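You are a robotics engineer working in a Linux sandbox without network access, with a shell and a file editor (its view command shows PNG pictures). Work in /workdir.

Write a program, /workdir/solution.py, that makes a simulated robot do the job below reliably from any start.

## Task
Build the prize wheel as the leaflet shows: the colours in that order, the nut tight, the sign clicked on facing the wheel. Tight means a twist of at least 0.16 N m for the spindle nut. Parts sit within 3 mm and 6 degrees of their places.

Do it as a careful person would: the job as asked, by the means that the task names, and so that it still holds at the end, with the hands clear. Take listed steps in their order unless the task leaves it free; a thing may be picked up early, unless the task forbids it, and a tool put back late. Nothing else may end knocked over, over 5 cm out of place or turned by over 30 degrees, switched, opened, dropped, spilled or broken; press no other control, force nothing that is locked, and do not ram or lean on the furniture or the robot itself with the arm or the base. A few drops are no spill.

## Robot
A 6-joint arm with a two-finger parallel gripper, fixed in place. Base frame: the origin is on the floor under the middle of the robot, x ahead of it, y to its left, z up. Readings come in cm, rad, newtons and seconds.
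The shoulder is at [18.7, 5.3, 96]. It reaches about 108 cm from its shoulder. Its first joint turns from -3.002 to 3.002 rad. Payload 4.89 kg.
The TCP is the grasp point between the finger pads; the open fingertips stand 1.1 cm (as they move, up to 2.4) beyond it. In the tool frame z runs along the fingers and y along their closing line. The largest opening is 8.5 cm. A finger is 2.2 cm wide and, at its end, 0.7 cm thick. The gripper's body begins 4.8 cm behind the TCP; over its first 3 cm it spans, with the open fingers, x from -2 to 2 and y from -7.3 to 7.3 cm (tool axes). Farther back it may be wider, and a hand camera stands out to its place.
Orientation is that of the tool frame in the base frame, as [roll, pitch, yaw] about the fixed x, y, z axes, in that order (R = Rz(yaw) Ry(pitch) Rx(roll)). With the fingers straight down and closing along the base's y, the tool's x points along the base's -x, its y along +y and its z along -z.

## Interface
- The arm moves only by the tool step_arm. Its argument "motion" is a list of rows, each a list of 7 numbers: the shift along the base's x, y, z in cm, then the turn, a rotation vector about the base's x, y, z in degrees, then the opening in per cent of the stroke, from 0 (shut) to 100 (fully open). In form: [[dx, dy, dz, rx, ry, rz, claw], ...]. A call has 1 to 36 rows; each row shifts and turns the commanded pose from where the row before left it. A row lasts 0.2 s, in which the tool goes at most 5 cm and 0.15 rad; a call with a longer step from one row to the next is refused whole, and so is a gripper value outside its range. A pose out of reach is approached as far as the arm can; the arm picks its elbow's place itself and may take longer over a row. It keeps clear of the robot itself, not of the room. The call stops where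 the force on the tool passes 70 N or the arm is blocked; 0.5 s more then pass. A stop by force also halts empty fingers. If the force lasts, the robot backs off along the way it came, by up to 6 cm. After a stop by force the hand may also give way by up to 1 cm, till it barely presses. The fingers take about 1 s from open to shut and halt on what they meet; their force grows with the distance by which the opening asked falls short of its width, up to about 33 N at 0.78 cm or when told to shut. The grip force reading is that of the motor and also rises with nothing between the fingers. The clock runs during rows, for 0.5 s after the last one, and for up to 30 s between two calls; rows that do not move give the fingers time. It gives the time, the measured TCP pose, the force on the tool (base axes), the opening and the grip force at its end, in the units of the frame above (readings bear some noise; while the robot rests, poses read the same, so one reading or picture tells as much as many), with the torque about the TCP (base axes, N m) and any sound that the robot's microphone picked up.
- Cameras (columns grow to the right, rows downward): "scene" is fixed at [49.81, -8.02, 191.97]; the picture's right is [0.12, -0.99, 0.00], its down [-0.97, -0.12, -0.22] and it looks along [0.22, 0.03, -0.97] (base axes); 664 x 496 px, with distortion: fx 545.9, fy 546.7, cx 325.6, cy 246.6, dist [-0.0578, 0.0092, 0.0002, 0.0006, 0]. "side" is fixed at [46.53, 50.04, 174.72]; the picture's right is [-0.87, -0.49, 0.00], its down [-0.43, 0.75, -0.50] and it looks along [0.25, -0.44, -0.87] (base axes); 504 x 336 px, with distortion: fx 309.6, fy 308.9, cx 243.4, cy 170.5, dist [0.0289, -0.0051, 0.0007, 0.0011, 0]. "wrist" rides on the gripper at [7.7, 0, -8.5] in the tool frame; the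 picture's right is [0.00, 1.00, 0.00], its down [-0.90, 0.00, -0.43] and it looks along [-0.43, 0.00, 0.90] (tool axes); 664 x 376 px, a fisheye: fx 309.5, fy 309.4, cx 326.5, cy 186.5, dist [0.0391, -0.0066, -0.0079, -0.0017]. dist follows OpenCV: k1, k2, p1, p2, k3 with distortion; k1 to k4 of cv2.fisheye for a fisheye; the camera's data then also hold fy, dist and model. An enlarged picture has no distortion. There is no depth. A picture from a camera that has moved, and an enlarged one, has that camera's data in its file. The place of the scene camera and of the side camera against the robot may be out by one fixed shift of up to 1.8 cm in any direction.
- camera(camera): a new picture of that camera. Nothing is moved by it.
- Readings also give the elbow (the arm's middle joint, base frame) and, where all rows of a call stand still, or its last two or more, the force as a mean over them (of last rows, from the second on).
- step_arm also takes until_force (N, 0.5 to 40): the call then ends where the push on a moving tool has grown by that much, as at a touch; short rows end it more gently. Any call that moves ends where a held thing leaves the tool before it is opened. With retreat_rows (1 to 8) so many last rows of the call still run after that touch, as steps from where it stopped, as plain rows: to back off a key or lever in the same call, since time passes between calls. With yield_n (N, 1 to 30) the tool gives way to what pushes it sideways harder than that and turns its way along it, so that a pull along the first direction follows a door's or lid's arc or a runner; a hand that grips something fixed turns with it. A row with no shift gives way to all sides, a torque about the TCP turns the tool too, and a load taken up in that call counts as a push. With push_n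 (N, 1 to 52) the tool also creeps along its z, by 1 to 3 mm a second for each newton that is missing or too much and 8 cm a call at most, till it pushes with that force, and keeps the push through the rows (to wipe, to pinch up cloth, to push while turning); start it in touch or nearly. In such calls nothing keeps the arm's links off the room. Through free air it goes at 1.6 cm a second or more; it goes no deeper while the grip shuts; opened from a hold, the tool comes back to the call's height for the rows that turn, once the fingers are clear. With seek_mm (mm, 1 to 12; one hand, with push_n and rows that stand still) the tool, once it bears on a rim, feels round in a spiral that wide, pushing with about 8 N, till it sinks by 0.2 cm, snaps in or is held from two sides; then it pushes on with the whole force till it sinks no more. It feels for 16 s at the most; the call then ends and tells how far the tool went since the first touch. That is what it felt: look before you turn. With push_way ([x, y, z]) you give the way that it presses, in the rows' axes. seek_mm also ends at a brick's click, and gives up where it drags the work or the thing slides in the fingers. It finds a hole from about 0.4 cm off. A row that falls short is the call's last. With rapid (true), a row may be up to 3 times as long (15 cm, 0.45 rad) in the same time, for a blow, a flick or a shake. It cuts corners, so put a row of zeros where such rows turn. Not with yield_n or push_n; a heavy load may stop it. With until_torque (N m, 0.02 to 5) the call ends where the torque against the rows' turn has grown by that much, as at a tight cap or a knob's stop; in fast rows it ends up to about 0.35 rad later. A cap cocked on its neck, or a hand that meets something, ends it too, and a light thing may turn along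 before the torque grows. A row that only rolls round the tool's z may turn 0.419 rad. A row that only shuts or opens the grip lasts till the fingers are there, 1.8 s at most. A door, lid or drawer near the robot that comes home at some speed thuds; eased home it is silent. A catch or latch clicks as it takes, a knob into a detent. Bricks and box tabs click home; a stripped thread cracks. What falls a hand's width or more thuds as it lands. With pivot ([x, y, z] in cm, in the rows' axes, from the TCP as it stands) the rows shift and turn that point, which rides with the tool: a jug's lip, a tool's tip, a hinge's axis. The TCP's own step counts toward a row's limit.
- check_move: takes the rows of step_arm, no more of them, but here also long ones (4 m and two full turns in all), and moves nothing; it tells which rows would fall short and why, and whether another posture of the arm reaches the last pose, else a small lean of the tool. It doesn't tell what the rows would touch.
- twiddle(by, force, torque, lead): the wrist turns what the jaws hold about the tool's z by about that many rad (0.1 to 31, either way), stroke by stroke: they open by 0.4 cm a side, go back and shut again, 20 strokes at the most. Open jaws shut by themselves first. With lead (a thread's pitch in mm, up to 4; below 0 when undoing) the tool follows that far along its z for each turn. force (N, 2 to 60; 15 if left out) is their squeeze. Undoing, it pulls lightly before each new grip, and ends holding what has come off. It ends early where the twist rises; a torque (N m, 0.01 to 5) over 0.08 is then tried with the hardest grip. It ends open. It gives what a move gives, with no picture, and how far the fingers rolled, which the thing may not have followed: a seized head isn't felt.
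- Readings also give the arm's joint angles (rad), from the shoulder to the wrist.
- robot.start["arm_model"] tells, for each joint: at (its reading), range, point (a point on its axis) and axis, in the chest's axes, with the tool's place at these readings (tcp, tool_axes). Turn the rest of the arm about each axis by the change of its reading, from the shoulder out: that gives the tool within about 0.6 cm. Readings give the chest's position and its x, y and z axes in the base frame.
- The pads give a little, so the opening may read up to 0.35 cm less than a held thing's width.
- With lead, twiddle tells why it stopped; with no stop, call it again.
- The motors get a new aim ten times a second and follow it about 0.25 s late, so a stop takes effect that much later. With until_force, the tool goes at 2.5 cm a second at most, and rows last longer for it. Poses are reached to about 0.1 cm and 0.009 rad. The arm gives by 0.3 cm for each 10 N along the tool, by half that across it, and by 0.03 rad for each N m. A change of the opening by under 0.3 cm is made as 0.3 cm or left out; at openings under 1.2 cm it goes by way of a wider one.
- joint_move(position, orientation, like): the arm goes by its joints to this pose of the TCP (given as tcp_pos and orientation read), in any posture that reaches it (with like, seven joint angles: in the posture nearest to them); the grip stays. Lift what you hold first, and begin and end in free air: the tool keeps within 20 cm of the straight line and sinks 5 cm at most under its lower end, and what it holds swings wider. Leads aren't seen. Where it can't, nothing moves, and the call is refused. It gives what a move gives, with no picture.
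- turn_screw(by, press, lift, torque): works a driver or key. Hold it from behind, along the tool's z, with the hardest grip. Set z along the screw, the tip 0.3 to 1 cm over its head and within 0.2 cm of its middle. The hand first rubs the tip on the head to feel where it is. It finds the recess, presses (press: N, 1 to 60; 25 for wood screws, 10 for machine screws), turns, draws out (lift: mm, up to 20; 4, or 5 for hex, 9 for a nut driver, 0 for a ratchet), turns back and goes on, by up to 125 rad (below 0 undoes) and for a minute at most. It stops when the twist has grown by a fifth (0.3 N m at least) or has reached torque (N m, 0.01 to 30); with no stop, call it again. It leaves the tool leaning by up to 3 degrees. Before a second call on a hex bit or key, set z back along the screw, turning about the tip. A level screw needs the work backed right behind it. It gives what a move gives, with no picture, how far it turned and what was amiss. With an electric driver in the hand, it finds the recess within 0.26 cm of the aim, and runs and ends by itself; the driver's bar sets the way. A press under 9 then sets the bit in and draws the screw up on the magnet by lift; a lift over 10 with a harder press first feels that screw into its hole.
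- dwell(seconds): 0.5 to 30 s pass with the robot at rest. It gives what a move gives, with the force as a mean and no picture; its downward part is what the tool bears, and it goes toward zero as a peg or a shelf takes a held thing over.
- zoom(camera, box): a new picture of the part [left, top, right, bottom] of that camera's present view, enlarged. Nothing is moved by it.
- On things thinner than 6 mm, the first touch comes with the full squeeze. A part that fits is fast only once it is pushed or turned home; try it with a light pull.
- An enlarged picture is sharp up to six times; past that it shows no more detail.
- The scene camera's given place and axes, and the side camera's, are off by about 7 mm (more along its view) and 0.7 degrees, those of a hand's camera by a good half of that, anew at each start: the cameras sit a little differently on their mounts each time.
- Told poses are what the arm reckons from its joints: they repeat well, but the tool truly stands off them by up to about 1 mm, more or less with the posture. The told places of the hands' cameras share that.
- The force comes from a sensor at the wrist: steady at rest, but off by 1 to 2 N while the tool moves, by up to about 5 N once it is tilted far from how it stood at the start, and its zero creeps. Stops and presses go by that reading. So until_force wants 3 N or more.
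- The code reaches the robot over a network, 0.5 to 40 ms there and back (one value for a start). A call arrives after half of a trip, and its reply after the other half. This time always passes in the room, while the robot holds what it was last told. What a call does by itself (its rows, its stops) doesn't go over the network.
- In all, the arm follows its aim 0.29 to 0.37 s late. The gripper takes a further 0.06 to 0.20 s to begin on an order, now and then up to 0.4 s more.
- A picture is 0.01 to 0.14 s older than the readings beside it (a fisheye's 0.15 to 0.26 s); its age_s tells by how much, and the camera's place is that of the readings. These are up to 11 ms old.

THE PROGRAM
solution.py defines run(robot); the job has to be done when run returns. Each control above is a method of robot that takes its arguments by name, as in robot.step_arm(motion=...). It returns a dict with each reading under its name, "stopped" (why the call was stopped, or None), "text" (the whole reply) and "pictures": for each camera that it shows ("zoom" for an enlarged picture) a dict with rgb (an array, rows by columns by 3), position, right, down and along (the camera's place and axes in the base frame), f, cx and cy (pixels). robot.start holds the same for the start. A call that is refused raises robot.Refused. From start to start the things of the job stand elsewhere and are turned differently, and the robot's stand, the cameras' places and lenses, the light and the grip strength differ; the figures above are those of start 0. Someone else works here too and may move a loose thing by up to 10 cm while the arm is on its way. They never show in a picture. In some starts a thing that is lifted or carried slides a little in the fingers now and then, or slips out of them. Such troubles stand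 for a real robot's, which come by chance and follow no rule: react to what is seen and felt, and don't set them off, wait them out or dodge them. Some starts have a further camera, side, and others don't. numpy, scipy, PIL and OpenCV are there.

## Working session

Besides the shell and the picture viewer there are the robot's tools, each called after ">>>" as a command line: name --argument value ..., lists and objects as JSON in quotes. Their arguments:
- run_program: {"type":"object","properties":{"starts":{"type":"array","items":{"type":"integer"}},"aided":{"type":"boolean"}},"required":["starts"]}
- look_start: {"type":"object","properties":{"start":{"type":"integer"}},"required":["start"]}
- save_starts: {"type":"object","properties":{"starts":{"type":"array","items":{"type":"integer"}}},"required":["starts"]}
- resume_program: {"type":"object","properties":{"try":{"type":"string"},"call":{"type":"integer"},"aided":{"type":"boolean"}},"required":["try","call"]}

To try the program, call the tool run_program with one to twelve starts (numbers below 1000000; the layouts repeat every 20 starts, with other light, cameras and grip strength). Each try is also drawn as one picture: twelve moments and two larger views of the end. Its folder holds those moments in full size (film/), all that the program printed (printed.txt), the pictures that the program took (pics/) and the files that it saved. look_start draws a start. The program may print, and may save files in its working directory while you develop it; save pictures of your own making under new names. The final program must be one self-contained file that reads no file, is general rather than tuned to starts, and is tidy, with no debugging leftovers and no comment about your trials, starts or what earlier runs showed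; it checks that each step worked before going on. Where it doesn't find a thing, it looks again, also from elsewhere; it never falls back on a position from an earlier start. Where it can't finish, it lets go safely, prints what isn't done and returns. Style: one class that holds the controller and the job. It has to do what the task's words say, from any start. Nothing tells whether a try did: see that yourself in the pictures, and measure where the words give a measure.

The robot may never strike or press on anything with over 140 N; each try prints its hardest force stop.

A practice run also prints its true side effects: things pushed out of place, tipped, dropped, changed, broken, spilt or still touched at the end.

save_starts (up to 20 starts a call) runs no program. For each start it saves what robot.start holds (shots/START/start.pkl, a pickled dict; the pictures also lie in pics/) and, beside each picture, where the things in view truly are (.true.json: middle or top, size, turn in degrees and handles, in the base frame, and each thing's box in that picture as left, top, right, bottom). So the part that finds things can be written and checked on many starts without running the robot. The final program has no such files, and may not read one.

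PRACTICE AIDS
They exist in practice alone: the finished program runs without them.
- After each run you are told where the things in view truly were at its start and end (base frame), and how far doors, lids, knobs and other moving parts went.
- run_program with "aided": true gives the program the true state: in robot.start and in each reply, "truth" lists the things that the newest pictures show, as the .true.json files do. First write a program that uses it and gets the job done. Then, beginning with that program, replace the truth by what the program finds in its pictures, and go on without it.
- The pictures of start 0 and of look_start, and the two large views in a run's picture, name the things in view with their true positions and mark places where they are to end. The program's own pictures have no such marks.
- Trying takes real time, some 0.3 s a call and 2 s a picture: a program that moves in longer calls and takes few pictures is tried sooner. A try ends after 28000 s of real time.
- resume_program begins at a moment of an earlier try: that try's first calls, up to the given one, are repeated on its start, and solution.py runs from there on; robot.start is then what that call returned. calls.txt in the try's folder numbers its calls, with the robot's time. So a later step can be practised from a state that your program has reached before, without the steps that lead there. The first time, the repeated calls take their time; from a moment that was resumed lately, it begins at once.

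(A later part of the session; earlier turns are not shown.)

```bash
cd /workdir; cat src/40_arm.py
```

```text
class PrizeWheelBuilder:
    """Controls the robot and does the job."""

    def __init__(self, robot):
        self.robot = robot
        self.reading = robot.start
        self.aim = self.tool()
        self.claw = 100.0
        self.table = 75.0
        self.poses = {}
        self.seats = {}
        self.fixtures = []
        self.order = []
        self.held = None
        self.grasp = None
        self.failed_grasps = []
        self.width = 0.0
        self.fastened = set()
        self.unsure = False
        self.sides = itertools.cycle(VIEW_PAIRS)
        self.white = {'scene': None, 'wrist': None}
        self.mount = inverse(self.aim) @ camera_pose(robot.start['pictures']['wrist'])
        self.lens_error = {'scene': np.eye(4), 'wrist': np.eye(4)}
        arm = robot.start['arm_model']
        points, axes = np.array(arm['point']), np.array(arm['axis'])
        self.limits = np.array(arm['range'])[[0, 1, 3, 4, 5, 6]]
        self.shoulder = points[0] + robot.start['chest position']
        self.links = [np.linalg.norm(np.cross(points[b] - points[a], axes[1])) for a, b in ((1, 3), (3, 4), (4, 6))]
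        self.links[2] = abs((points[6] - points[4]) @ axes[5])
        self.side_offset = (points[6] - points[0]) @ axes[1]
        self.hand_length = (arm['tcp'] - points[5]) @ axes[6]

    # ------------------------------------------------------------ where things are

    def where(self, name):
        if name == self.held:
            return self.tool() @ inverse(self.grasp)
        if name in self.seats:
            carrier, seat = self.seats[name]
            return self.where(carrier) @ seat
        return self.poses[name]

    def middle(self, name):
        return apply(self.where(name), shape_of(name)['middle'])

    def solids(self, without=()):
        """Everything that is known to stand on the table."""
        result = list(self.fixtures)
        for name in self.poses:
            if name != self.held and name not in without:
                own = shape_of(name)['solids'] + (LEAFLET_PROP if name == 'leaflet' else [])
                result += placed_solids(own, self.where(name))
        return result

    # ------------------------------------------------------------ the arm

    def tool(self):
        pose = frame(self.reading['tcp_pos'])
        pose[:3, :3] = Rotation.from_euler('xyz', self.reading['orientation']).as_matrix()
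        return pose

    def gap(self):
        return self.reading['finger_gap']

    def posture(self, pose, slack=0.0):
        """Joint angles for a tool pose and the arm's wrist as balls, or None out of easy reach."""
        upper, fore, link = self.links
        wrist = pose[:3, 3] - self.hand_length * pose[:3, 2] - self.shoulder
        if np.hypot(*wrist[:2]) < self.side_offset + 5:
            return None
        swing = np.arctan2(wrist[1], wrist[0]) - np.arcsin(self.side_offset / np.hypot(*wrist[:2]))
        plane = frame(turn=swing * Z)
        rest = (plane.T @ pose @ FINGERS_DOWN)[:3, :3]
        pitch, lean, roll = np.arctan2(rest[0, 2], rest[2, 2]), -np.arcsin(rest[1, 2]), np.arctan2(rest[1, 0], rest[1, 1])
        ahead, left = plane[:3, 0], plane[:3, 1]
        bend = wrist - link * (np.cos(pitch) * ahead - np.sin(pitch) * Z)
        out, up = bend @ ahead, bend[2]
        cosine = (out ** 2 + up ** 2 - upper ** 2 - fore ** 2) / (2 * upper * fore)
        if abs(cosine) > np.cos(0.26 - slack) or abs(lean) > 1.2:
            return None
        elbow = np.arccos(cosine)
        lift = np.arctan2(out, up) - np.arctan2(fore * np.sin(elbow), upper + fore * cosine)
        joints = np.array([swing, lift, elbow, lift + elbow - pitch, np.pi / 2 - lean, -roll])
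        if (np.abs(joints - self.limits.mean(1)) > np.ptp(self.limits, axis=1) / 2 - 0.15 + slack).any():
            return None
        end = bend - self.side_offset * left
        back = -(np.sin(lift + elbow) * ahead + np.cos(lift + elbow) * Z)
        middles = np.array([wrist, wrist - 2 * pose[:3, 2], bend, (bend + end) / 2, end, end + 9 * back, end + 18 * back])
        return joints, np.c_[middles + self.shoulder, np.full(len(middles), 6.0)]

    @staticmethod
    def orientation(joints):
        """The tool's axes at these joint angles."""
        swing, lift, elbow, bend, lean, roll = joints
        return (frame(turn=swing * Z) @ frame(turn=(lift + elbow - bend) * Y) @ frame(turn=(np.pi / 2 - lean) * X)
                @ frame(turn=-roll * Z) @ FINGERS_DOWN)

    def clearance(self, pose, gap, solids, slack=0.0, load=None):
        """The room round the hand, the arm and a load at a tool pose; -9 out of reach."""
        posture = self.posture(pose, slack)
        if posture is None:
            return -9.0
        balls = np.vstack([hand_balls(gap), CAMERA_BALLS] + ([] if load is None else [load]))
        balls[:, :3] = apply(pose, balls[:, :3])
        balls = np.vstack([balls, posture[1]])
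        room = np.minimum(distances(balls[:, :3], solids, 9), balls[:, 2] - self.table)
        return (room - balls[:, 3] - 0.5 * (balls[:, 3] > 1.8)).min()

    def note(self, reply):
        """Takes in a call's readings; notices the sign's click and a part that has left the fingers."""
        self.reading = reply
        if self.held == 'sign' and 'snap' in str(reply.get('heard')):
            self.fastened.add('sign')
        if self.held and self.gap() < max(0.6 * self.width, self.width - 1.2):
            name, pose, self.held, self.aim = self.held, self.where(self.held), None, self.tool()
            lowest = apply(pose, shape_of(name)['hull'])[:, 2].min()
            self.poses[name] = shifted(pose, (self.floor_under(pose[:3, 3], [name]) - lowest) * Z)
            raise RuntimeError(f'the {name} has slipped out of the fingers')
        return reply

    def move(self, poses, pace=4.5, rest=2, **options):
        """Moves the tool straight from pose to pose, at most 'pace' cm a row. Returns why it stopped early."""
        rows, aim = [], self.aim
        for pose in poses:
            length, turn = np.linalg.norm(pose[:3, 3] - aim[:3, 3]), np.linalg.norm(turn_between(aim, pose))
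            for left in range(int(np.ceil(max(length / pace, turn / min(0.14, 0.1 * pace)) - 0.002)), 0, -1):
                row = np.round(np.r_[pose[:3, 3] - aim[:3, 3], np.degrees(turn_between(aim, pose))] / left, 2)
                aim = nudged(aim, np.r_[row[:3], np.radians(row[3:])], aim[:3, 3])
                rows.append([*row.tolist(), self.claw])
        rows += [[0, 0, 0, 0, 0, 0, self.claw]] * rest
        for first in range(0, len(rows), 36):
            stopped = self.note(self.robot.step_arm(motion=rows[first:first + 36], **options))['stopped']
            if stopped:
                self.aim = self.tool()
                return stopped
        self.aim = aim
        lag = np.linalg.norm(aim[:3, 3] - self.reading['tcp_pos']) + 10 * np.linalg.norm(turn_between(aim, self.tool()))
        if 'push_n' in options or lag > (0.2 if rest > 1 and not options else 2):
            self.aim = self.tool()
        return None

    def set_gap(self, gap):
        self.claw = float(np.clip(100 * gap / STROKE, 0, 100))
        self.move([], rest=1)

    def between(self, first, second):
        """Poses on the straight line between two, turning the way that the wrist's joints allow."""
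        ends = [self.posture(pose, 0.2) for pose in (first, second)]
        if None in ends:
            return None
        shift, change = second[:3, 3] - first[:3, 3], ends[1][0] - ends[0][0]
        turn = np.abs([change[0] - change[5], change[1] + change[2] - change[3], change[4]]).sum()
        count = int(np.ceil(max(np.linalg.norm(shift) / 2.2, turn / 0.13) - 1e-6))
        return [shifted(self.orientation(ends[0][0] + change * part), first[:3, 3] + shift * part)
                for part in np.arange(1, count + 1) / count]

    def load_balls(self):
        """The held part as balls in the tool frame."""
        if not self.held:
            return None
        shape = shape_of(self.held)
        grid = np.array(list(itertools.product(*[np.linspace(low, high, 2 + int((high - low) / 1.1)) for low, high
                                                 in zip(shape['hull'].min(0), shape['hull'].max(0))])))
        points = np.vstack([grid[distances(grid, shape['solids'], 1) < 0.3], shape['hull'][::3]])
        return np.c_[apply(inverse(self.grasp), points), np.zeros(len(points))]

    def route(self, goal):
        """A clear way to a tool pose as a list of poses, or None. With a load it keeps as low as it can."""
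        solids, load, gap, ends = self.solids(), self.load_balls(), self.gap(), [self.aim, goal]
        needs = [min(1.3, self.clearance(end, gap, solids, 0.2, load) - 0.15) for end in ends]

        def clear(pose):
            need = min(least + 0.25 * max(np.linalg.norm(pose[:3, 3] - end[:3, 3]) - 3, 0)
                       for least, end in zip(needs, ends))
            return self.clearance(pose, gap, solids, 0.1, load) >= min(need, 1.3)

        outward = [(end[:3, 3] - self.shoulder) * [1, 1, 0] for end in ends]
        for tuck, veer in ((0, 0), (4, 0), (12, 0), (24, 0), (12, 60), (12, -60), (24, 45), (24, -45)):
            nearer = [shifted(end, -apply(turned(Z, veer), unit(out)) * np.clip(np.linalg.norm(out) - 48, 0, tuck))
                      for end, out in zip(ends, outward)]
            legs = [self.between(a, b) for a, b in zip([self.aim, *nearer], [*nearer, goal])]
            if None in legs:
                continue
            path = sum(legs, [self.aim])
            heights = np.array([pose[2, 3] for pose in path])
            slopes = 1.6 * np.maximum(np.abs(np.subtract.outer(*[range(len(path))] * 2)) - 1, 0)
            low = np.maximum((heights[[0, -1]] - slopes[:, [0, -1]]).max(1), heights.min()) if self.held else heights
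            path = [shifted(pose, min(dip, 0) * Z) for pose, dip in zip(path, low - heights)]
            rises = [next((rise for rise in np.arange(0, 27, 0.75) if clear(shifted(pose, rise * Z))), 99) for pose in path]
            path = [shifted(pose, rise * Z) for pose, rise in zip(path, (rises - slopes).max(1))]
            if max(rises) < 99 and all(map(clear, path)):
                return path + [goal]
        return None

    def travel(self, goal, rest=3):
        """Goes to a tool pose through free air."""
        path = self.route(goal)
        if path is None:
            raise RuntimeError('there is no clear way for the arm')
        stopped = self.move(path, rest=rest)
        if stopped:
            self.move([], rest=4)
            raise RuntimeError(f'the arm was stopped: {stopped}')

    # ------------------------------------------------------------ the cameras

    def wrist_camera(self, pose):
        return pose @ self.mount @ self.lens_error['wrist']

    def snapshot(self, spot, radius):
        """An enlarged wrist picture of the ball round the spot."""
        lens = self.robot.start['pictures']['wrist']
        local = apply(inverse(self.wrist_camera(self.tool())), spot)
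        off_axis = np.arctan2(np.hypot(*local[:2]), local[2])
        middle = unit(local[:2]) * lens['f'] * off_axis * (1 + lens['dist'][0] * off_axis ** 2) + [lens['cx'], lens['cy']]
        half = np.clip(lens['f'] * np.arcsin(min(radius / np.linalg.norm(local), 0.7)), 50, None)
        size = np.array(lens['rgb'].shape[1::-1])
        middle = np.clip(middle, 20, size - 20)
        box = np.r_[np.maximum(middle - half, 0), np.minimum(middle + half, size)]
        picture = self.robot.zoom(camera='wrist', box=[int(value) for value in box])['pictures']['zoom']
        tool = camera_pose(picture) @ inverse(self.mount)
        balls = hand_balls(self.gap())
        balls[:, :3] = apply(tool, balls[:, :3])
        return dict(make_view(picture, self.wrist_camera(tool), self.white['wrist'], balls), tool=tool)

    def viewpoint(self, spot, distance, pitch=-12, yaw=0):
        """A tool pose in reach that has the wrist camera at about this distance from the spot, or None.

        At a pitch of -12 degrees the camera looks straight down; yaw counts from the way outward.
        """
        solids, load = self.solids(), self.load_balls()
        tall = [solid for solid in solids if solid[2] > 20 and solid[1][2] > self.table + 5]
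        sight = self.mount[:3, :3] @ [0, -np.sin(0.23), np.cos(0.23)]
        options = itertools.product((0, 10, 20, 30, 42, 55), (0, -25, 25, -55, 55, -90, 90), (1, 1.25, 1.6))
        for lean, swing, far in sorted(options, key=lambda o: o[0] + 0.4 * abs(o[1]) + 50 * o[2]):
            pose = turned(Z, heading(spot - self.shoulder) + yaw + swing) @ turned(Y, -pitch - lean) @ FINGERS_DOWN
            pose[:3, 3] = spot - pose[:3, :3] @ (far * distance * sight + self.mount[:3, 3])
            if (self.clearance(pose, self.gap(), solids, load=load) > 1.5
                    and not hidden(spot[None] + 1.5 * Z, self.wrist_camera(pose)[:3, 3], tall)[0] and self.route(pose)):
                return pose
        return None

    def look_at(self, spot, radius, distance, pitch=-12, yaw=0, aside=0):
        """Moves the wrist camera to face the spot, or a point aside of it, and takes a picture of the spot."""
        pose = self.viewpoint(spot + aside * unit(np.cross(Z, spot - self.shoulder)), distance, pitch, yaw)
        if pose is None:
            raise RuntimeError('there is no place to look from')
        self.travel(pose)
        return self.snapshot(spot, radius)

    def overview(self):
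        """Swings the arm aside and joins enlarged pictures of the scene camera into one view."""
        side = 1 if self.aim[1, 3] > 25 else -1
        self.travel(turned(Z, side * 78) @ shifted(FINGERS_DOWN, [46, 0, self.table + 36]), rest=0)
        lens = self.robot.start['pictures']['scene']
        size, scale = np.array(lens['rgb'].shape[1::-1]), 2.8
        whole = dict(rgb=None, f=lens['f'] * scale, cx=lens['cx'] * scale, cy=lens['cy'] * scale)
        canvas = np.zeros((*(size[::-1] * scale).astype(int), 3), np.uint8)
        for corner in itertools.product(range(3), repeat=2):
            box = np.r_[np.maximum(size * corner / 3 - 8, 0), np.minimum(size * (np.array(corner) + 1) / 3 + 8, size)]
            tile = self.robot.zoom(camera='scene', box=[int(value) for value in box])['pictures']['zoom']
            ratio = whole['f'] / tile['f']
            warp = np.array([[ratio, 0, whole['cx'] - ratio * tile['cx']], [0, ratio, whole['cy'] - ratio * tile['cy']]])
            cv2.warpAffine(tile['rgb'], warp, canvas.shape[1::-1], canvas, cv2.INTER_LINEAR, cv2.BORDER_TRANSPARENT)
        return make_view(dict(whole, rgb=canvas), self.lens_error['scene'] @ camera_pose(lens), self.white['scene'])
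```

```bash
cd /workdir; cat src/50_find.py
```

```text
    # ------------------------------------------------------------ finding things

    def riders(self, name):
        """The parts that have been put on this one, directly or not."""
        direct = [part for part, (carrier, _) in self.seats.items() if carrier == name]
        return direct + [part for rider in direct for part in self.riders(rider)]

    def model(self, name):
        """A part's shape together with what rides on it; of the wheel, which may spin, the rim alone."""
        own, pieces = shape_of(name), []
        for rider in self.riders(name):
            piece = placed(shape_of(rider), inverse(self.where(name)) @ self.where(rider))
            if rider == 'wheel':
                piece['edges'] = placed(RIM, inverse(self.where(name)) @ self.where(rider))['edges']
            elif rider in WEDGES and name != 'wheel':
                piece['edges'] = piece['edges'][:0]
            pieces.append(piece)
        return dict(own, **{key: joined(own, *pieces)[key] for key in ('edges', 'solids')})

    def occluders(self, name):
        load = placed_solids(shape_of(self.held)['solids'], self.where(self.held)) if self.held else []
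        return self.solids([name, *self.riders(name), *BOARDS]) + (load if name != self.held else [])

    def floor_under(self, point, without):
        """The height of whatever broad thing lies under the point: table, board, foot or wheel."""
        heights = self.table + np.arange(0, 5, 0.1)
        broad = [solid for solid in self.solids(['leaflet', *without]) if solid[2] > 8]
        solid = distances(np.c_[np.tile(point[:2], (len(heights), 1)), heights - 0.05], broad, 1) < 0
        return heights[solid].max(initial=self.table)

    def put(self, name, pose):
        """Records where a thing is."""
        if name == self.held:
            self.grasp = inverse(pose) @ self.tool()
        elif name in self.seats:
            carrier = self.seats[name][0]
            self.seats[name] = carrier, inverse(self.where(carrier)) @ pose
        else:
            self.poses[name] = pose

    def scored(self, name, fitted, views, others):
        """A fitted pose with a score for its edges, its colour and how much of it is in view."""
        pose, support, _ = fitted
        shape = self.model(name)
        shown = max(len(seen_edges(shape, pose, view, others)[0])
                    / (len(seen_edges(shape, pose, view, whole=True)[0]) + 1) for view in views)
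        riders = placed_solids(shape['solids'][len(shape_of(name)['solids']):], pose)
        colour = max(colour_match(name, pose, view, [*others, *riders]) for view in views)
        score = (support.min() + support.mean()) / 2 * min(1.0, 0.3 + shown) * colour
        if name in WEDGES and 'tool' in views[0]:
            covers = others + placed_solids(shape['solids'][:1], pose)
            score *= min(1.0, 0.55 + fit(PEG, pose, views, [0.01] * 4, 0.03, covers)[1].max())
        if name in ON_SPINDLE and 60 < tilt(pose) < 120:
            # On its side a round part shows little but straight edges, as many other things do.
            score **= 2
        middle = apply(pose, [shape['middle']])
        buried = shape['radius'] < 8 and (middle[0, 2] < self.table + 0.2 or distances(middle, others, 1)[0] < -0.7)
        return score * (0.5 if buried else 1.0), pose

    def candidates(self, name, view, spots, half, count=6):
        """Scored poses, best first, at which the view may show the thing at rest near one of the spots."""
        shape, others, eye = self.model(name), self.occluders(name), view['camera'][:3, 3]
        own = self.poses if name in BOARDS else [name, *self.riders(name)]
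        large, found, result = shape['radius'] > 8, [], []
        freedom, blur = ((1.5, 0.01, 0.1, 10), 0.5) if large else ((1.5, 0.03, 12, 10), 0.25)
        for spot in spots:
            found += search(name, shape, view, np.r_[spot[:2], self.floor_under(spot, own)], half)
        for rest in shape['rests']:
            enough = len(result) + count
            for _, pose in distinct([entry for entry in found if abs(tilt(entry[1]) - tilt(rest)) < 1], shape, 3 * count):
                floor = self.floor_under(apply(pose, shape['middle']), own)
                pose = lowered(shape, pose, eye, floor)
                if len(result) < enough and (large or not hidden(apply(pose, [shape['middle']]) + 0.2 * Z, eye, others)[0]):
                    score, pose = self.scored(name, fit(shape, pose, [view], freedom, blur, others), [view], others)
                    usual = (1.0 if tilt(pose) < 45 else 0.9) * (1.0 if floor < self.table + 1.1 else 0.8)
                    result.append((score * usual, pose))
        return distinct(result, shape, count)

    def settle(self, name, pose, views):
        """The score and the pose of a part's best fit near a pose, tried from several tilts and end for end."""
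        shape, others = self.model(name), self.occluders(name)
        steps = [np.zeros(6)] + [np.r_[0, 0, 0, lean, 0] for lean in circle(0.25, 6) if shape['radius'] < 8]
        if 45 < tilt(pose) < 135:
            steps += [np.r_[along * pose[:3, 2], np.pi * Z] for along in (0, 0.4)]
        elif name == 'cover':
            steps.append(np.r_[0, 0, 0, np.pi * pose[:3, 0]])
        starts = [nudged(pose, step, apply(pose, shape['middle'])) for step in steps]
        freedom = (1, 1 if len(views) > 1 else 0.08, 15, 15)
        if name == 'foot':
            freedom, starts = (1, 0.002, 0.02, 15), [pose @ turned(Z, spin) for spin in PLAY[name][1]]
        best = max((fit(shape, start, views, freedom, 0.3, others) for start in starts), key=lambda f: f[1].sum())
        return self.scored(name, fit(shape, best[0], views, freedom, 0.06, others), views, others)

    def recognise(self, name, view, spot, half):
        """Looks for a resting thing in a wrist picture; records its pose and tells whether it is there."""
        score, pose = self.settle(name, self.where(name), [view]) if name in self.poses else (0, None)
        for _, start in self.candidates(name, view, [spot[:2]], half, 4)[:2] if score < 0.85 else ():
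            score, pose = max((score, pose), self.settle(name, start, [view]), key=lambda entry: entry[0])
        if score > shape_of(name).get('sure', 0.5):
            self.put(name, pose)
            return True
        return False

    def hunt(self, name, views, spot, half):
        """Looks for a part in any attitude and at any height in two pictures; otherwise like recognise()."""
        shape, others, free = shape_of(name), self.occluders(name), (1, 1, 20, 20)
        rests, eye = attitudes(shape), views[0]['camera'][:3, 3]
        starts = [pose for rest in rests for _, pose in
                  distinct(search(name, dict(shape, rests=[rest]), views[0], spot, half), shape, 200 // len(rests))]
        found = [self.scored(name, fit(shape, pose, views[:1], free, 0.4), views[:1], []) for pose in starts]
        starts = [lowered(shape, pose, eye, self.table + height)
                  for _, pose in distinct(found, shape, 16) for height in np.arange(0, 7.5, 0.9)]
        found = [self.scored(name, fit(shape, pose, views, free, 0.3, others), views, others) for pose in starts]
        score, pose = max(found, key=lambda entry: entry[0], default=(0, None))
        if score > 0.45:
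            self.put(name, pose)
        return score > 0.45

    def places_to_look(self, name):
        """Where the thing was last, round there, where a new overview shows it, and then everywhere.

        Each is a spot, a range, and whether to reckon with a part that has fallen.
        """
        if name in self.poses:
            last = self.middle(name)
            if not self.unsure:
                yield last, 2.5, False
            yield from ((last, 12, fallen) for fallen in (True, False, True, True))
        found = self.candidates(name, self.overview(), TILES, 12, 10)
        spots = [apply(pose, shape_of(name)['middle']) for _, pose in found]
        yield from ((spot, 3, False) for spot in spots[:5])
        yield from ((spot, 6, True) for spot in spots[:3])
        yield from ((np.r_[tile, self.table], 13, False) for tile in TILES)

    def sightings(self, name):
        """Wrist pictures from above in which the thing has been recognised."""
        radius, before = shape_of(name)['radius'], dict(self.poses)
        for spot, half, fallen in self.places_to_look(name):
            distance = np.clip(2.1 * (radius + half), 22, 42)
            if fallen and name != 'foot':
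                spot, sides = np.r_[spot[:2], self.table + 2], next(self.sides)
                if all(self.viewpoint(spot, distance, *side) is not None for side in sides):
                    views = [self.look_at(spot, radius + half, distance, *side) for side in sides]
                    if self.hunt(name, views, spot, half):
                        yield self.look_at(self.middle(name), radius + 2.5, max(22, 2.3 * radius))
            elif not fallen and self.viewpoint(spot, distance) is not None:
                view = self.look_at(spot, radius + half + 0.5, distance)
                if self.recognise(name, view, spot, half):
                    yield view
            self.poses = dict(before)
        raise LookupError(f'the {name} is not to be found')

    def locate(self, name):
        """Finds a loose thing and measures it from two sides; returns the two pictures."""
        shape, expected = shape_of(name), [self.where(name)] if name in self.poses else []
        for first in self.sightings(name):
            views = [first, self.look_at(self.middle(name), shape['radius'] + 2, max(19, 2.3 * shape['radius']), 18)]
            starts = [self.where(name)] + [pose for pose in expected if mismatch(shape, pose, self.where(name))[0] < 2]
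            score, pose = max((self.settle(name, start, views) for start in starts), key=lambda entry: entry[0])
            if score > shape.get('sure', 0.55):
                self.put(name, pose)
                self.unsure = False
                return views

    def refit(self, name, views, freedom, blur=0.15):
        """Corrects a thing's pose by the views; tells whether they show it there."""
        pose, support, _ = fit(self.model(name), self.where(name), views, freedom, blur, self.occluders(name))
        if support[-1] > 0.33:
            self.put(name, pose)
            return True
        return False

    def note_best(self, name, view, spots, half=12):
        found = self.candidates(name, view, spots, half, 10)
        if found and found[0][0] > 0.4:
            self.poses[name] = found[0][1]
        return name in self.poses

    def calibrate_wrist(self):
        """Finds the wrist camera's error, its white and the table's height from views all round the wheel."""
        next(self.sightings('wheel'))
        wheel = SHAPES['wheel']
        views = [self.look_at(self.middle('wheel'), 11.5, 27, *side) for side in CALIBRATION_VIEWS]
        error, self.poses['wheel'] = hand_eye(wheel, self.where('wheel'), views)
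        self.lens_error['wrist'] = self.lens_error['wrist'] @ error
        spots = apply(self.where('wheel'), wheel['spots'])
        self.white['wrist'] = np.median([colour_at(dict(view, camera=view['camera'] @ error), spots) for view in views], 0)
        views = self.locate('foot')
        foot = fit(SHAPES['foot'], self.where('foot'), views, (1, 1, 0.02, 10), 0.3)[0]
        by_wheel = self.where('wheel')[2, 3] - 0.9
        self.table = by_wheel if abs(by_wheel - foot[2, 3]) < 0.4 else foot[2, 3]
        self.poses['foot'] = shifted(turned(Z, heading(foot[:3, 0])), np.r_[foot[:2, 3], self.table])

    def calibrate_scene(self):
        """Takes an overview and sets its camera right by the wheel and the foot."""
        view = self.overview()
        both = joined(*(placed(SHAPES[name], self.where(name)) for name in ('wheel', 'foot')))
        seen = self.candidates('wheel', view, [self.middle('wheel')], 6)[0][1]
        start = frame((seen[:3, 3] - self.where('wheel')[:3, 3]))
        error, support, _ = fit(both, start, [view], (2, 2, 0.7, 0.7), 0.5)
        if support[0] < 0.6:
            raise RuntimeError('the scene camera could not be calibrated')
        self.lens_error['scene'] = inverse(error) @ self.lens_error['scene']
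        return dict(view, camera=inverse(error) @ view['camera'])

    def read_leaflet(self, view):
        """The colours of the leaflet's view from above, clockwise from the pointer."""
        leaflet, costs = self.where('leaflet'), []
        for sector in range(8):
            turns = np.radians(90 - 45 * sector + np.array([-14, -10, 10, 14]))
            spots = [COLOUR_DISC + radius * np.r_[np.cos(turn), np.sin(turn), 0] for turn in turns for radius in (1.7, 2.1, 2.5)]
            rgb = colour_at(view, apply(leaflet, spots))
            costs.append([np.sqrt(unlikeness(colour, rgb, view['white'])) for colour in WEDGES])
        return [WEDGES[k] for k in linear_sum_assignment(costs)[1]]

    def survey(self):
        """Calibrates both cameras, reads the leaflet and notes where everything lies."""
        self.poses, view = {}, self.overview()
        if not self.note_best('wheel', view, TILES):
            raise RuntimeError('the wheel is not to be found')
        view['white'] = self.white['scene'] = colour_at(view, apply(self.where('wheel'), SHAPES['wheel']['spots']))
        if not (self.note_best('foot', view, TILES) and self.note_best('leaflet', view, LEAFLET_TILES, 6.5)):
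            raise RuntimeError('the foot or the leaflet is not to be found')
        self.calibrate_wrist()
        view = self.calibrate_scene()
        self.note_best('leaflet', view, [self.middle('leaflet')], 6.5)
        self.poses['leaflet'] = fit(SHAPES['leaflet'], self.where('leaflet'), [view], (1, 0.1, 1, 3), 0.15)[0]
        self.order = self.read_leaflet(view)
        boards = [pose for _, pose in self.candidates(BOARDS[0], view, TILES, 12)]
        for name in BOARDS:
            self.poses[name] = boards[0]
            boards = [pose for pose in boards if np.linalg.norm(pose[:3, 3] - boards[0][:3, 3]) > 23]
        boards = sorted((self.poses[name] for name in BOARDS), key=lambda pose: np.linalg.norm(pose[:3, 3] - self.middle('wheel')))
        self.poses.update(zip(BOARDS, boards))
        self.fixtures = placed_solids(RACK, boards[0])
        for name in (*WEDGES, 'sign', 'arrow', 'collar', 'cover', 'nut'):
            self.note_best(name, view, TILES)
        self.note_best('post', view, [apply(boards[0], POST_HOLDER)], 2)
        return True
```

```bash
cd /workdir; cat src/60_handle.py
```

```text
    # ------------------------------------------------------------ choosing a grip

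    def grip_cost(self, pose, grip, solids, margin):
        """What speaks against having the fingers round a part that has this pose; infinite if they can't be."""
        tool, width = pose @ grip[1], grip[2]
        opened = min(width + margin, STROKE)
        if tool[2, 2] > -0.4 or min(self.clearance(tool, gap, solids) for gap in (width, opened)) < 0.08:
            return np.inf
        way_in = min(self.clearance(shifted(tool, away), opened, solids) for away in (-4 * tool[:3, 2], 5 * Z))
        if way_in < 0.3:
            return np.inf
        room = self.clearance(shifted(tool, 0.55 * Z), min(opened + 0.3, STROKE), solids)
        return (4 * max(0.7 - room, 0) + 0.4 * max(2 - way_in, 0) + angle(-tool[:3, 2], Z) / 40
                + 0.05 * self.posture(tool)[0][5] ** 2)

    def best_grip(self, name, pose, goals, firm):
        """The cheapest grip that takes a part from a pose to one of the priced goals, as (cost, grip, goal)."""
        solids, best = self.solids([name]), (np.inf, None, None)
        ups = np.reshape([goal[2, :3] for _, goal in goals], (-1, 3))
        for grip in sorted(GRIPS[kind(name)], key=lambda grip: grip[0]):
            cost = grip[0] * (1 if firm else 0.3)
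            if cost >= best[0] or (firm and grip[0] >= MAKESHIFT):
                break
            usable = (ups @ grip[1][:3, 2] < -0.4) & (np.abs(ups @ grip[1][:3, 1]) < 0.6)
            cost += self.grip_cost(pose, grip, solids, 1.4) if usable.any() else np.inf
            cost += 0.6 * sum(np.linalg.norm(turn_between(grip[1], grasp)) < 0.35 for grasp in self.failed_grasps)
            for price, goal in itertools.compress(goals, usable):
                if cost + price < best[0]:
                    total = cost + price + self.grip_cost(goal, grip, solids, 0.9)
                    best = (total, grip, goal) if total < best[0] else best
        return best

    def free_spots(self, name):
        """The best clear place for a part on each board."""
        radius, others, spots = shape_of(name)['radius'], self.solids([name, *BOARDS]), []
        half = np.maximum(SHAPES['board']['hull'].max(0)[:2] - radius - 1.5, 0)
        grid = [(x, y, 0.9) for x in np.linspace(-half[0], half[0], 11) for y in np.linspace(-half[1], half[1], 9)]
        for board in BOARDS:
            points = apply(self.where(board), grid)
            room = np.min([distances(points + up * Z, others, 24) for up in (0.5, 3)], 0) - radius
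            stretch = np.linalg.norm((points - self.shoulder)[:, :2], axis=1)
            best = np.argmax(np.minimum(room, 10) - 20 * (room < 0.3) - np.abs(stretch - 46) / 5)
            spots += [points[best]] if room[best] > 0.3 else []
        return spots

    def stopovers(self, name, rests, goals, firm):
        """Priced poses on a board from which a new grip takes the part on to one of the goals, or it topples."""
        shape = shape_of(name)
        poses = [resting(shape, rest, spot, yaw)
                 for spot in self.free_spots(name) for rest in rests for yaw in range(0, 360, 30)]
        if 45 < tilt(rests[0]) < 80:
            return [(0, pose) for pose in poses]
        priced = sorted(((self.best_grip(name, pose, goals, firm)[0], pose) for pose in poses), key=lambda e: e[0])
        spins = range(0, 360, shape['period'] or 30) if abs(rests[0][2, 2]) < 0.9 else [0]
        return [(price, pose @ turned(Z, spin)) for price, pose in priced if price < np.inf for spin in spins]

    def plan(self, name):
        """A grip or None, the pose to take the part to, and whether that is its seat or a stop on the way."""
        pose, carrier = self.where(name), self.where(SEATS[kind(name)][0])
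        goals = [(0, carrier @ seat) for seat in self.seats_for(name)]
        _, grip, goal = self.best_grip(name, pose, goals, True)
        if grip:
            return grip, goal, True
        for stage, rests in enumerate([[UPRIGHT], *STAGES[kind(name)]]):
            goals = self.stopovers(name, rests, goals, stage == 0)
            _, grip, goal = self.best_grip(name, pose, goals, False)
            if grip:
                break
        return grip, goal, False

    def nearest_rest(self, name):
        """The part's present axes, tipped the least way that lets it lie on a level top."""
        pose = self.where(name)
        leans = [tilt(rest) for rest in shape_of(name)['rests'][:2]]
        lean = np.radians(min(leans, key=lambda lean: abs(lean - tilt(pose))))
        pose = aligned(pose, np.sin(lean) * unit(pose[:3, 2] * [1, 1, 0]) + np.cos(lean) * Z, pose[:3, 3])
        return shifted(pose, -pose[:3, 3])

    # ------------------------------------------------------------ picking and placing

    def grab(self, name, grip, views):
        """Closes the fingers on a part, after a last look at it."""
        _, grasp, width = grip
        self.grasp, opened = grasp, min(width + 1.4, STROKE)
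        self.set_gap(opened)
        tool = self.where(name) @ grasp
        self.travel(shifted(tool, -4 * tool[:3, 2]))
        last_look = self.snapshot(self.middle(name), shape_of(name)['radius'] + 1)
        if not self.refit(name, [*views, last_look], (0.3, 0.3, 5, 5)):
            raise RuntimeError(f'the {name} has been moved')
        tool = self.where(name) @ grasp
        if self.move([shifted(tool, -3 * tool[:3, 2]), tool], pace=0.5, until_force=6):
            self.move([shifted(self.aim, 0.15 * Z)])
        met = np.linalg.norm(self.aim[:3, 3] - tool[:3, 3]) > 0.45
        if not met:
            self.set_gap(0)
        if met or not -0.45 < self.gap() - width < 0.25:
            self.set_gap(opened)
            self.move([shifted(self.aim, -4 * tool[:3, 2])], pace=1.5)
            raise RuntimeError(f'the fingers did not get round the {name}')
        self.held, self.grasp, self.width = name, inverse(self.where(name)) @ self.tool(), width

    def lift(self):
        """Draws the held part out from under the wheel, if need be, and raises it clear of what it sat on or in."""
        name, solids, points = self.held, self.solids(), apply(self.aim, self.load_balls()[:, :3])
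        out = np.zeros(3)
        if 'wheel' in self.seats:
            own = apply(inverse(self.where('wheel')), points)
            overhang = RIM['radius'] + 0.3 - np.hypot(*own[own[:, 2] < 0, :2].T).min(initial=99)
            if overhang > 0:
                out = overhang * unit((self.middle(name) - self.middle('wheel')) * [1, 1, 0]) + 0.1 * Z
        rise = next((rise for rise in np.arange(2.5, 10, 0.5) if points[:, 2].min() + rise > self.table + 3.3
                     and distances(points + out + rise * Z, solids, 2).min() > 1), 10)
        if self.move([shifted(self.aim, out), shifted(self.aim, out + rise * Z)], pace=0.5, until_force=12):
            self.release()
            raise RuntimeError(f'the {name} is caught on something')

    def measure_load(self):
        """Measures how the held part sits in the fingers. Its depth in them is changed on good evidence only."""
        name = self.held
        shape, pose = shape_of(name), self.where(name)
        view = self.snapshot(self.middle(name), min(shape['radius'] + 1.2, 6.5))
        kept, support, _ = fit(shape, pose, [view], (0.15, 0.02, 0.7, 4), 0.15)
        starts = [nudged(pose, np.r_[0, 0, -drop, np.radians(swing) * self.tool()[:3, 1]], self.tool()[:3, 3])
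                  for drop in (0, 0.6, 1.2) for swing in (0, -4, 4, -12, 12)]
        slid, better, _ = max((fit(shape, start, [view], (0.3, 0.4, 8, 8), 0.2) for start in starts),
                              key=lambda result: result[1][0])
        if max(support[0], better[0]) < 0.5 or abs(self.gap() - self.width) > 0.5:
            raise RuntimeError(f'the {name} does not sit in the fingers as it should')
        self.put(name, slid if better[0] > support[0] + 0.1 else kept)

    def release(self):
        """Lets go of the held part and lifts the fingers off it."""
        if self.held:
            self.poses[self.held], self.held = self.where(self.held), None
        self.set_gap(self.width + 1.0)
        closing = self.aim[:3, 1]
        self.move([shifted(self.aim, 4.5 * unit(Z - closing[2] * closing))], pace=1.5, rest=3)

    def set_down(self, goal):
        """Stands or lays the held part at a pose on a board and lets go."""
        self.travel(shifted(goal @ self.grasp, 2.5 * Z))
        self.measure_load()
        self.move([shifted(goal @ self.grasp, 1.0 * Z)], pace=1)
        self.press(1.6, 3, 0.2)
        self.release()

    def set_aside(self):
        """Puts the held part down at a free place, or else where it was taken from."""
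        name, rest = self.held, self.nearest_rest(self.held)
        goals = [resting(shape_of(name), rest, spot, yaw) for spot in self.free_spots(name) for yaw in range(0, 360, 30)]
        solids = self.solids()
        goal = max([self.poses[name], *goals], key=lambda goal: min(
            self.clearance(shifted(goal @ self.grasp, Z), self.width + 1, solids), 1.0)
            - angle(-(goal @ self.grasp)[:3, 2], Z) / 90 - 0.5 * (goal is self.poses[name]))
        tool = goal @ self.grasp
        high = shifted(tool, max(self.aim[2, 3] - tool[2, 3], 3) * Z)
        if self.route(high):
            self.travel(high, rest=0)
        self.travel(shifted(tool, 3 * Z))
        self.press(4, 3)
        self.release()

    def drag_clear(self, name):
        """Drags a part that the fingers can't get round into the open with their closed tips."""
        shape, pose, solids = shape_of(name), self.where(name), self.solids([name])
        outline, inward = apply(pose, shape['edges'][::4, :3]), unit(self.middle('foot') - self.middle(name))
        walls = [solid for solid in solids if solid[3][:, 2].max() > outline[:, 2].min() + 0.4]
        way = max(np.c_[circle(1, 16), np.zeros(16)], key=lambda way: 0.5 * way @ inward + sum(
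            distances(outline + run * way, walls, 6).min() for run in (0.5, 1.5, DRAG)))
        spots, weights = shown_spots(shape, pose, self.middle(name) + 50 * Z)
        tools = []
        for spot, lean, turn in itertools.product(spots[weights > 0.3], (0, 20, 40, 55), range(0, 360, 90)):
            tool = turned(np.cross(Z, way), lean) @ turned(Z, heading(way) + turn) @ FINGERS_DOWN
            corners = apply(tool, np.c_[rectangle(FINGER_WIDTH, 1.4), np.full(4, fingertip(0))])
            tools.append(shifted(tool, spot - corners[corners[:, 2] < corners[:, 2].min() + 0.05].mean(0)))
        rooms = [min(self.clearance(tool, 0, solids), 0.6) - tool[2, 2] / 3 for tool in tools]
        if not tools or self.clearance(tools[np.argmax(rooms)], 0, solids) < 0.1:
            raise RuntimeError(f'there is no way to grip the {name}')
        tool, self.unsure = tools[np.argmax(rooms)], True
        self.set_gap(0)
        self.travel(shifted(tool, 0.4 * Z - 4 * tool[:3, 2]))
        self.move([shifted(tool, 0.4 * Z)], pace=0.5, until_force=4)
        self.press(0.9, 3, 0.15)
        self.move([shifted(self.aim, DRAG * way)], pace=0.3, rest=0, push_n=4, push_way=[0, 0, -1])
        self.move([shifted(self.aim, 4 * Z)], pace=1)
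        self.set_gap(STROKE / 2)
        self.put(name, shifted(pose, DRAG * way))

    # ------------------------------------------------------------ fitting a part

    def seats_for(self, name):
        """The poses, in its carrier's frame, that a part may have in the finished wheel."""
        carrier, place, _, _ = SEATS[kind(name)]
        if name in WEDGES:
            yaws = [-45 * self.order.index(name)]
        elif carrier == 'post':
            yaws = [90 * round(heading((inverse(self.where('post')) @ self.where('foot'))[:3, 0]) / 90)]
        elif name == 'wheel':
            yaws = [0]
        else:
            yaws = range(0, 360, shape_of(name)['period'] or 15)
        return [frame(place) @ turned(Z, yaw) for yaw in yaws]

    def track(self, name, views):
        """Measures a carrier anew: the foot on the table, the wheel in its spin or the post in its socket."""
        pose, shape, others = self.where(name), self.model(name), self.occluders(name)
        if name != 'foot':
            pose = self.where('foot') @ frame(SEATS[name][1]) @ turned(Z, heading(self.seats[name][1][:3, 0]))
        freedom, spins = PLAY[name]
        fits = [fit(shape, pose @ turned(Z, spin), views, freedom, 0.2, others)
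                for spin in spins if self.held not in ON_SPINDLE]
        if name == 'foot':
            # The foot's turn matters for the post alone and shows only at the socket: a new one has to fit better.
            unturned, support, information = fit(shape, pose, views, (*freedom[:3], 0.01), 0.2, others)
            fits.append((unturned, support + 0.025, information))
        pose, support, _ = max(fits, key=lambda result: result[1].sum())
        if support.min() < shape.get('sure', 0.5):
            return False
        if name == 'wheel':
            pose = max((pose @ turned(Z, 45 * k) for k in range(8)), key=lambda spun: sum(
                colour_match(wedge, spun @ self.seats[wedge][1], views[0]) for wedge in self.riders(name))
                - 0.5 * np.linalg.norm(turn_between(pose, spun)) ** 0.2)
        self.put(name, pose)
        return True

    def sight(self, name, seat):
        """Holds the part over its place, but out of the camera's way, and measures both."""
        carrier, _, entry, _ = SEATS[kind(name)]
        goal = self.where(carrier) @ seat
        aside = {'wheel': 13, 'wedge': 0, 'arrow': 6}.get(kind(name), 2.5)
        for share, turn in itertools.product((1, 0.8), (0, 30, -30, 60, -60, 90, -90, 135, -135, 180)):
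            tool = goal @ turned(Z, turn) @ self.grasp
            tool = shifted(tool, (max(entry, 2.0) + 1.8) * Z - share * aside * unit(tool[:3, 0] * [1, 1, 0]))
            if self.clearance(tool, self.gap(), self.solids(), load=self.load_balls()) > 1 and self.route(tool):
                break
        self.travel(tool)
        self.measure_load()
        spot, radius = (self.middle('post'), 6) if carrier == 'post' else (self.where(carrier)[:3, 3] + 2 * Z, 12)
        if not self.track(carrier, [self.snapshot(spot, radius)]):
            self.move([shifted(self.aim, 5 * Z)], pace=1.5)
            self.set_aside()
            self.locate('foot')
            raise RuntimeError(f'the {carrier} was not where it had been')

    def shortfall(self, name, seat):
        """How far the held part is above the height to which a push can take it."""
        goal = self.where(SEATS[kind(name)][0]) @ seat
        return self.where(name)[2, 3] - goal[2, 3] - (THREAD if name == 'nut' else 0)

    def press(self, depth, force, pace=0.3):
        """Moves down by up to 'depth', till the push has grown to the force."""
        return self.move([shifted(self.aim, -depth * Z)], pace=pace, rest=1, until_force=force)

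    def push_home(self, name, seat):
        """Pushes the held part down into its seat, feeling for the hole where it bears on a rim."""
        push, slack = SEATS[kind(name)][3], {'sign': 0.4, 'wedge': 0.0}.get(kind(name), 0.15)
        self.press(self.shortfall(name, seat) + 0.4, 5)
        for feeling in (False, True, False, True, True) if push else ():
            if self.shortfall(name, seat) < slack:
                break
            if feeling:
                self.move([], rest=3, push_n=push, seek_mm=3, push_way=[0, 0, -1])
            else:
                self.press(self.shortfall(name, seat) + 0.7, push, 0.2)
        if self.shortfall(name, seat) > slack + 0.12:
            return False
        for force in CLICK_PUSHES if name == 'sign' else ():
            if name not in self.fastened:
                self.press(2.8, force, 0.15)
        self.put(name, self.where(SEATS[kind(name)][0]) @ seat @ frame(THREAD * (name == 'nut') * Z))
        return True

    def insert(self, name, seat):
        """Takes the held part to its seat."""
        carrier, _, entry, _ = SEATS[kind(name)]
        for aside, out in DITHERS:
            self.sight(name, seat)
            tool = self.where(carrier) @ seat @ frame((aside, out + POCKET_PLAY * (name in WEDGES), 0)) @ self.grasp
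            if name == 'nut' and angle(-tool[:3, 2], Z) > 5:
                break
            self.travel(shifted(tool, (entry + 1.0) * Z))
            if self.push_home(name, seat):
                return
            if self.shortfall(name, seat) < entry - 0.5 and carrier != 'wheel':
                return
            self.lift()
        raise RuntimeError(f'the {name} does not go into its place')

    def tighten(self):
        """Screws the held nut down till the twist asked for is reached twice running."""
        self.poses['nut'], self.held, stops = self.where('nut'), None, 0
        for _ in range(8):
            reply = self.note(self.robot.twiddle(by=15, force=15, torque=NUT_TWIST, lead=PITCH_MM))
            stops = stops + 1 if 'twist' in (reply['stopped'] or '') else 0
            if stops == 2:
                self.fastened.add('nut')
                break
        self.aim = self.tool()
        self.poses['nut'] = self.aim @ inverse(self.grasp)
```

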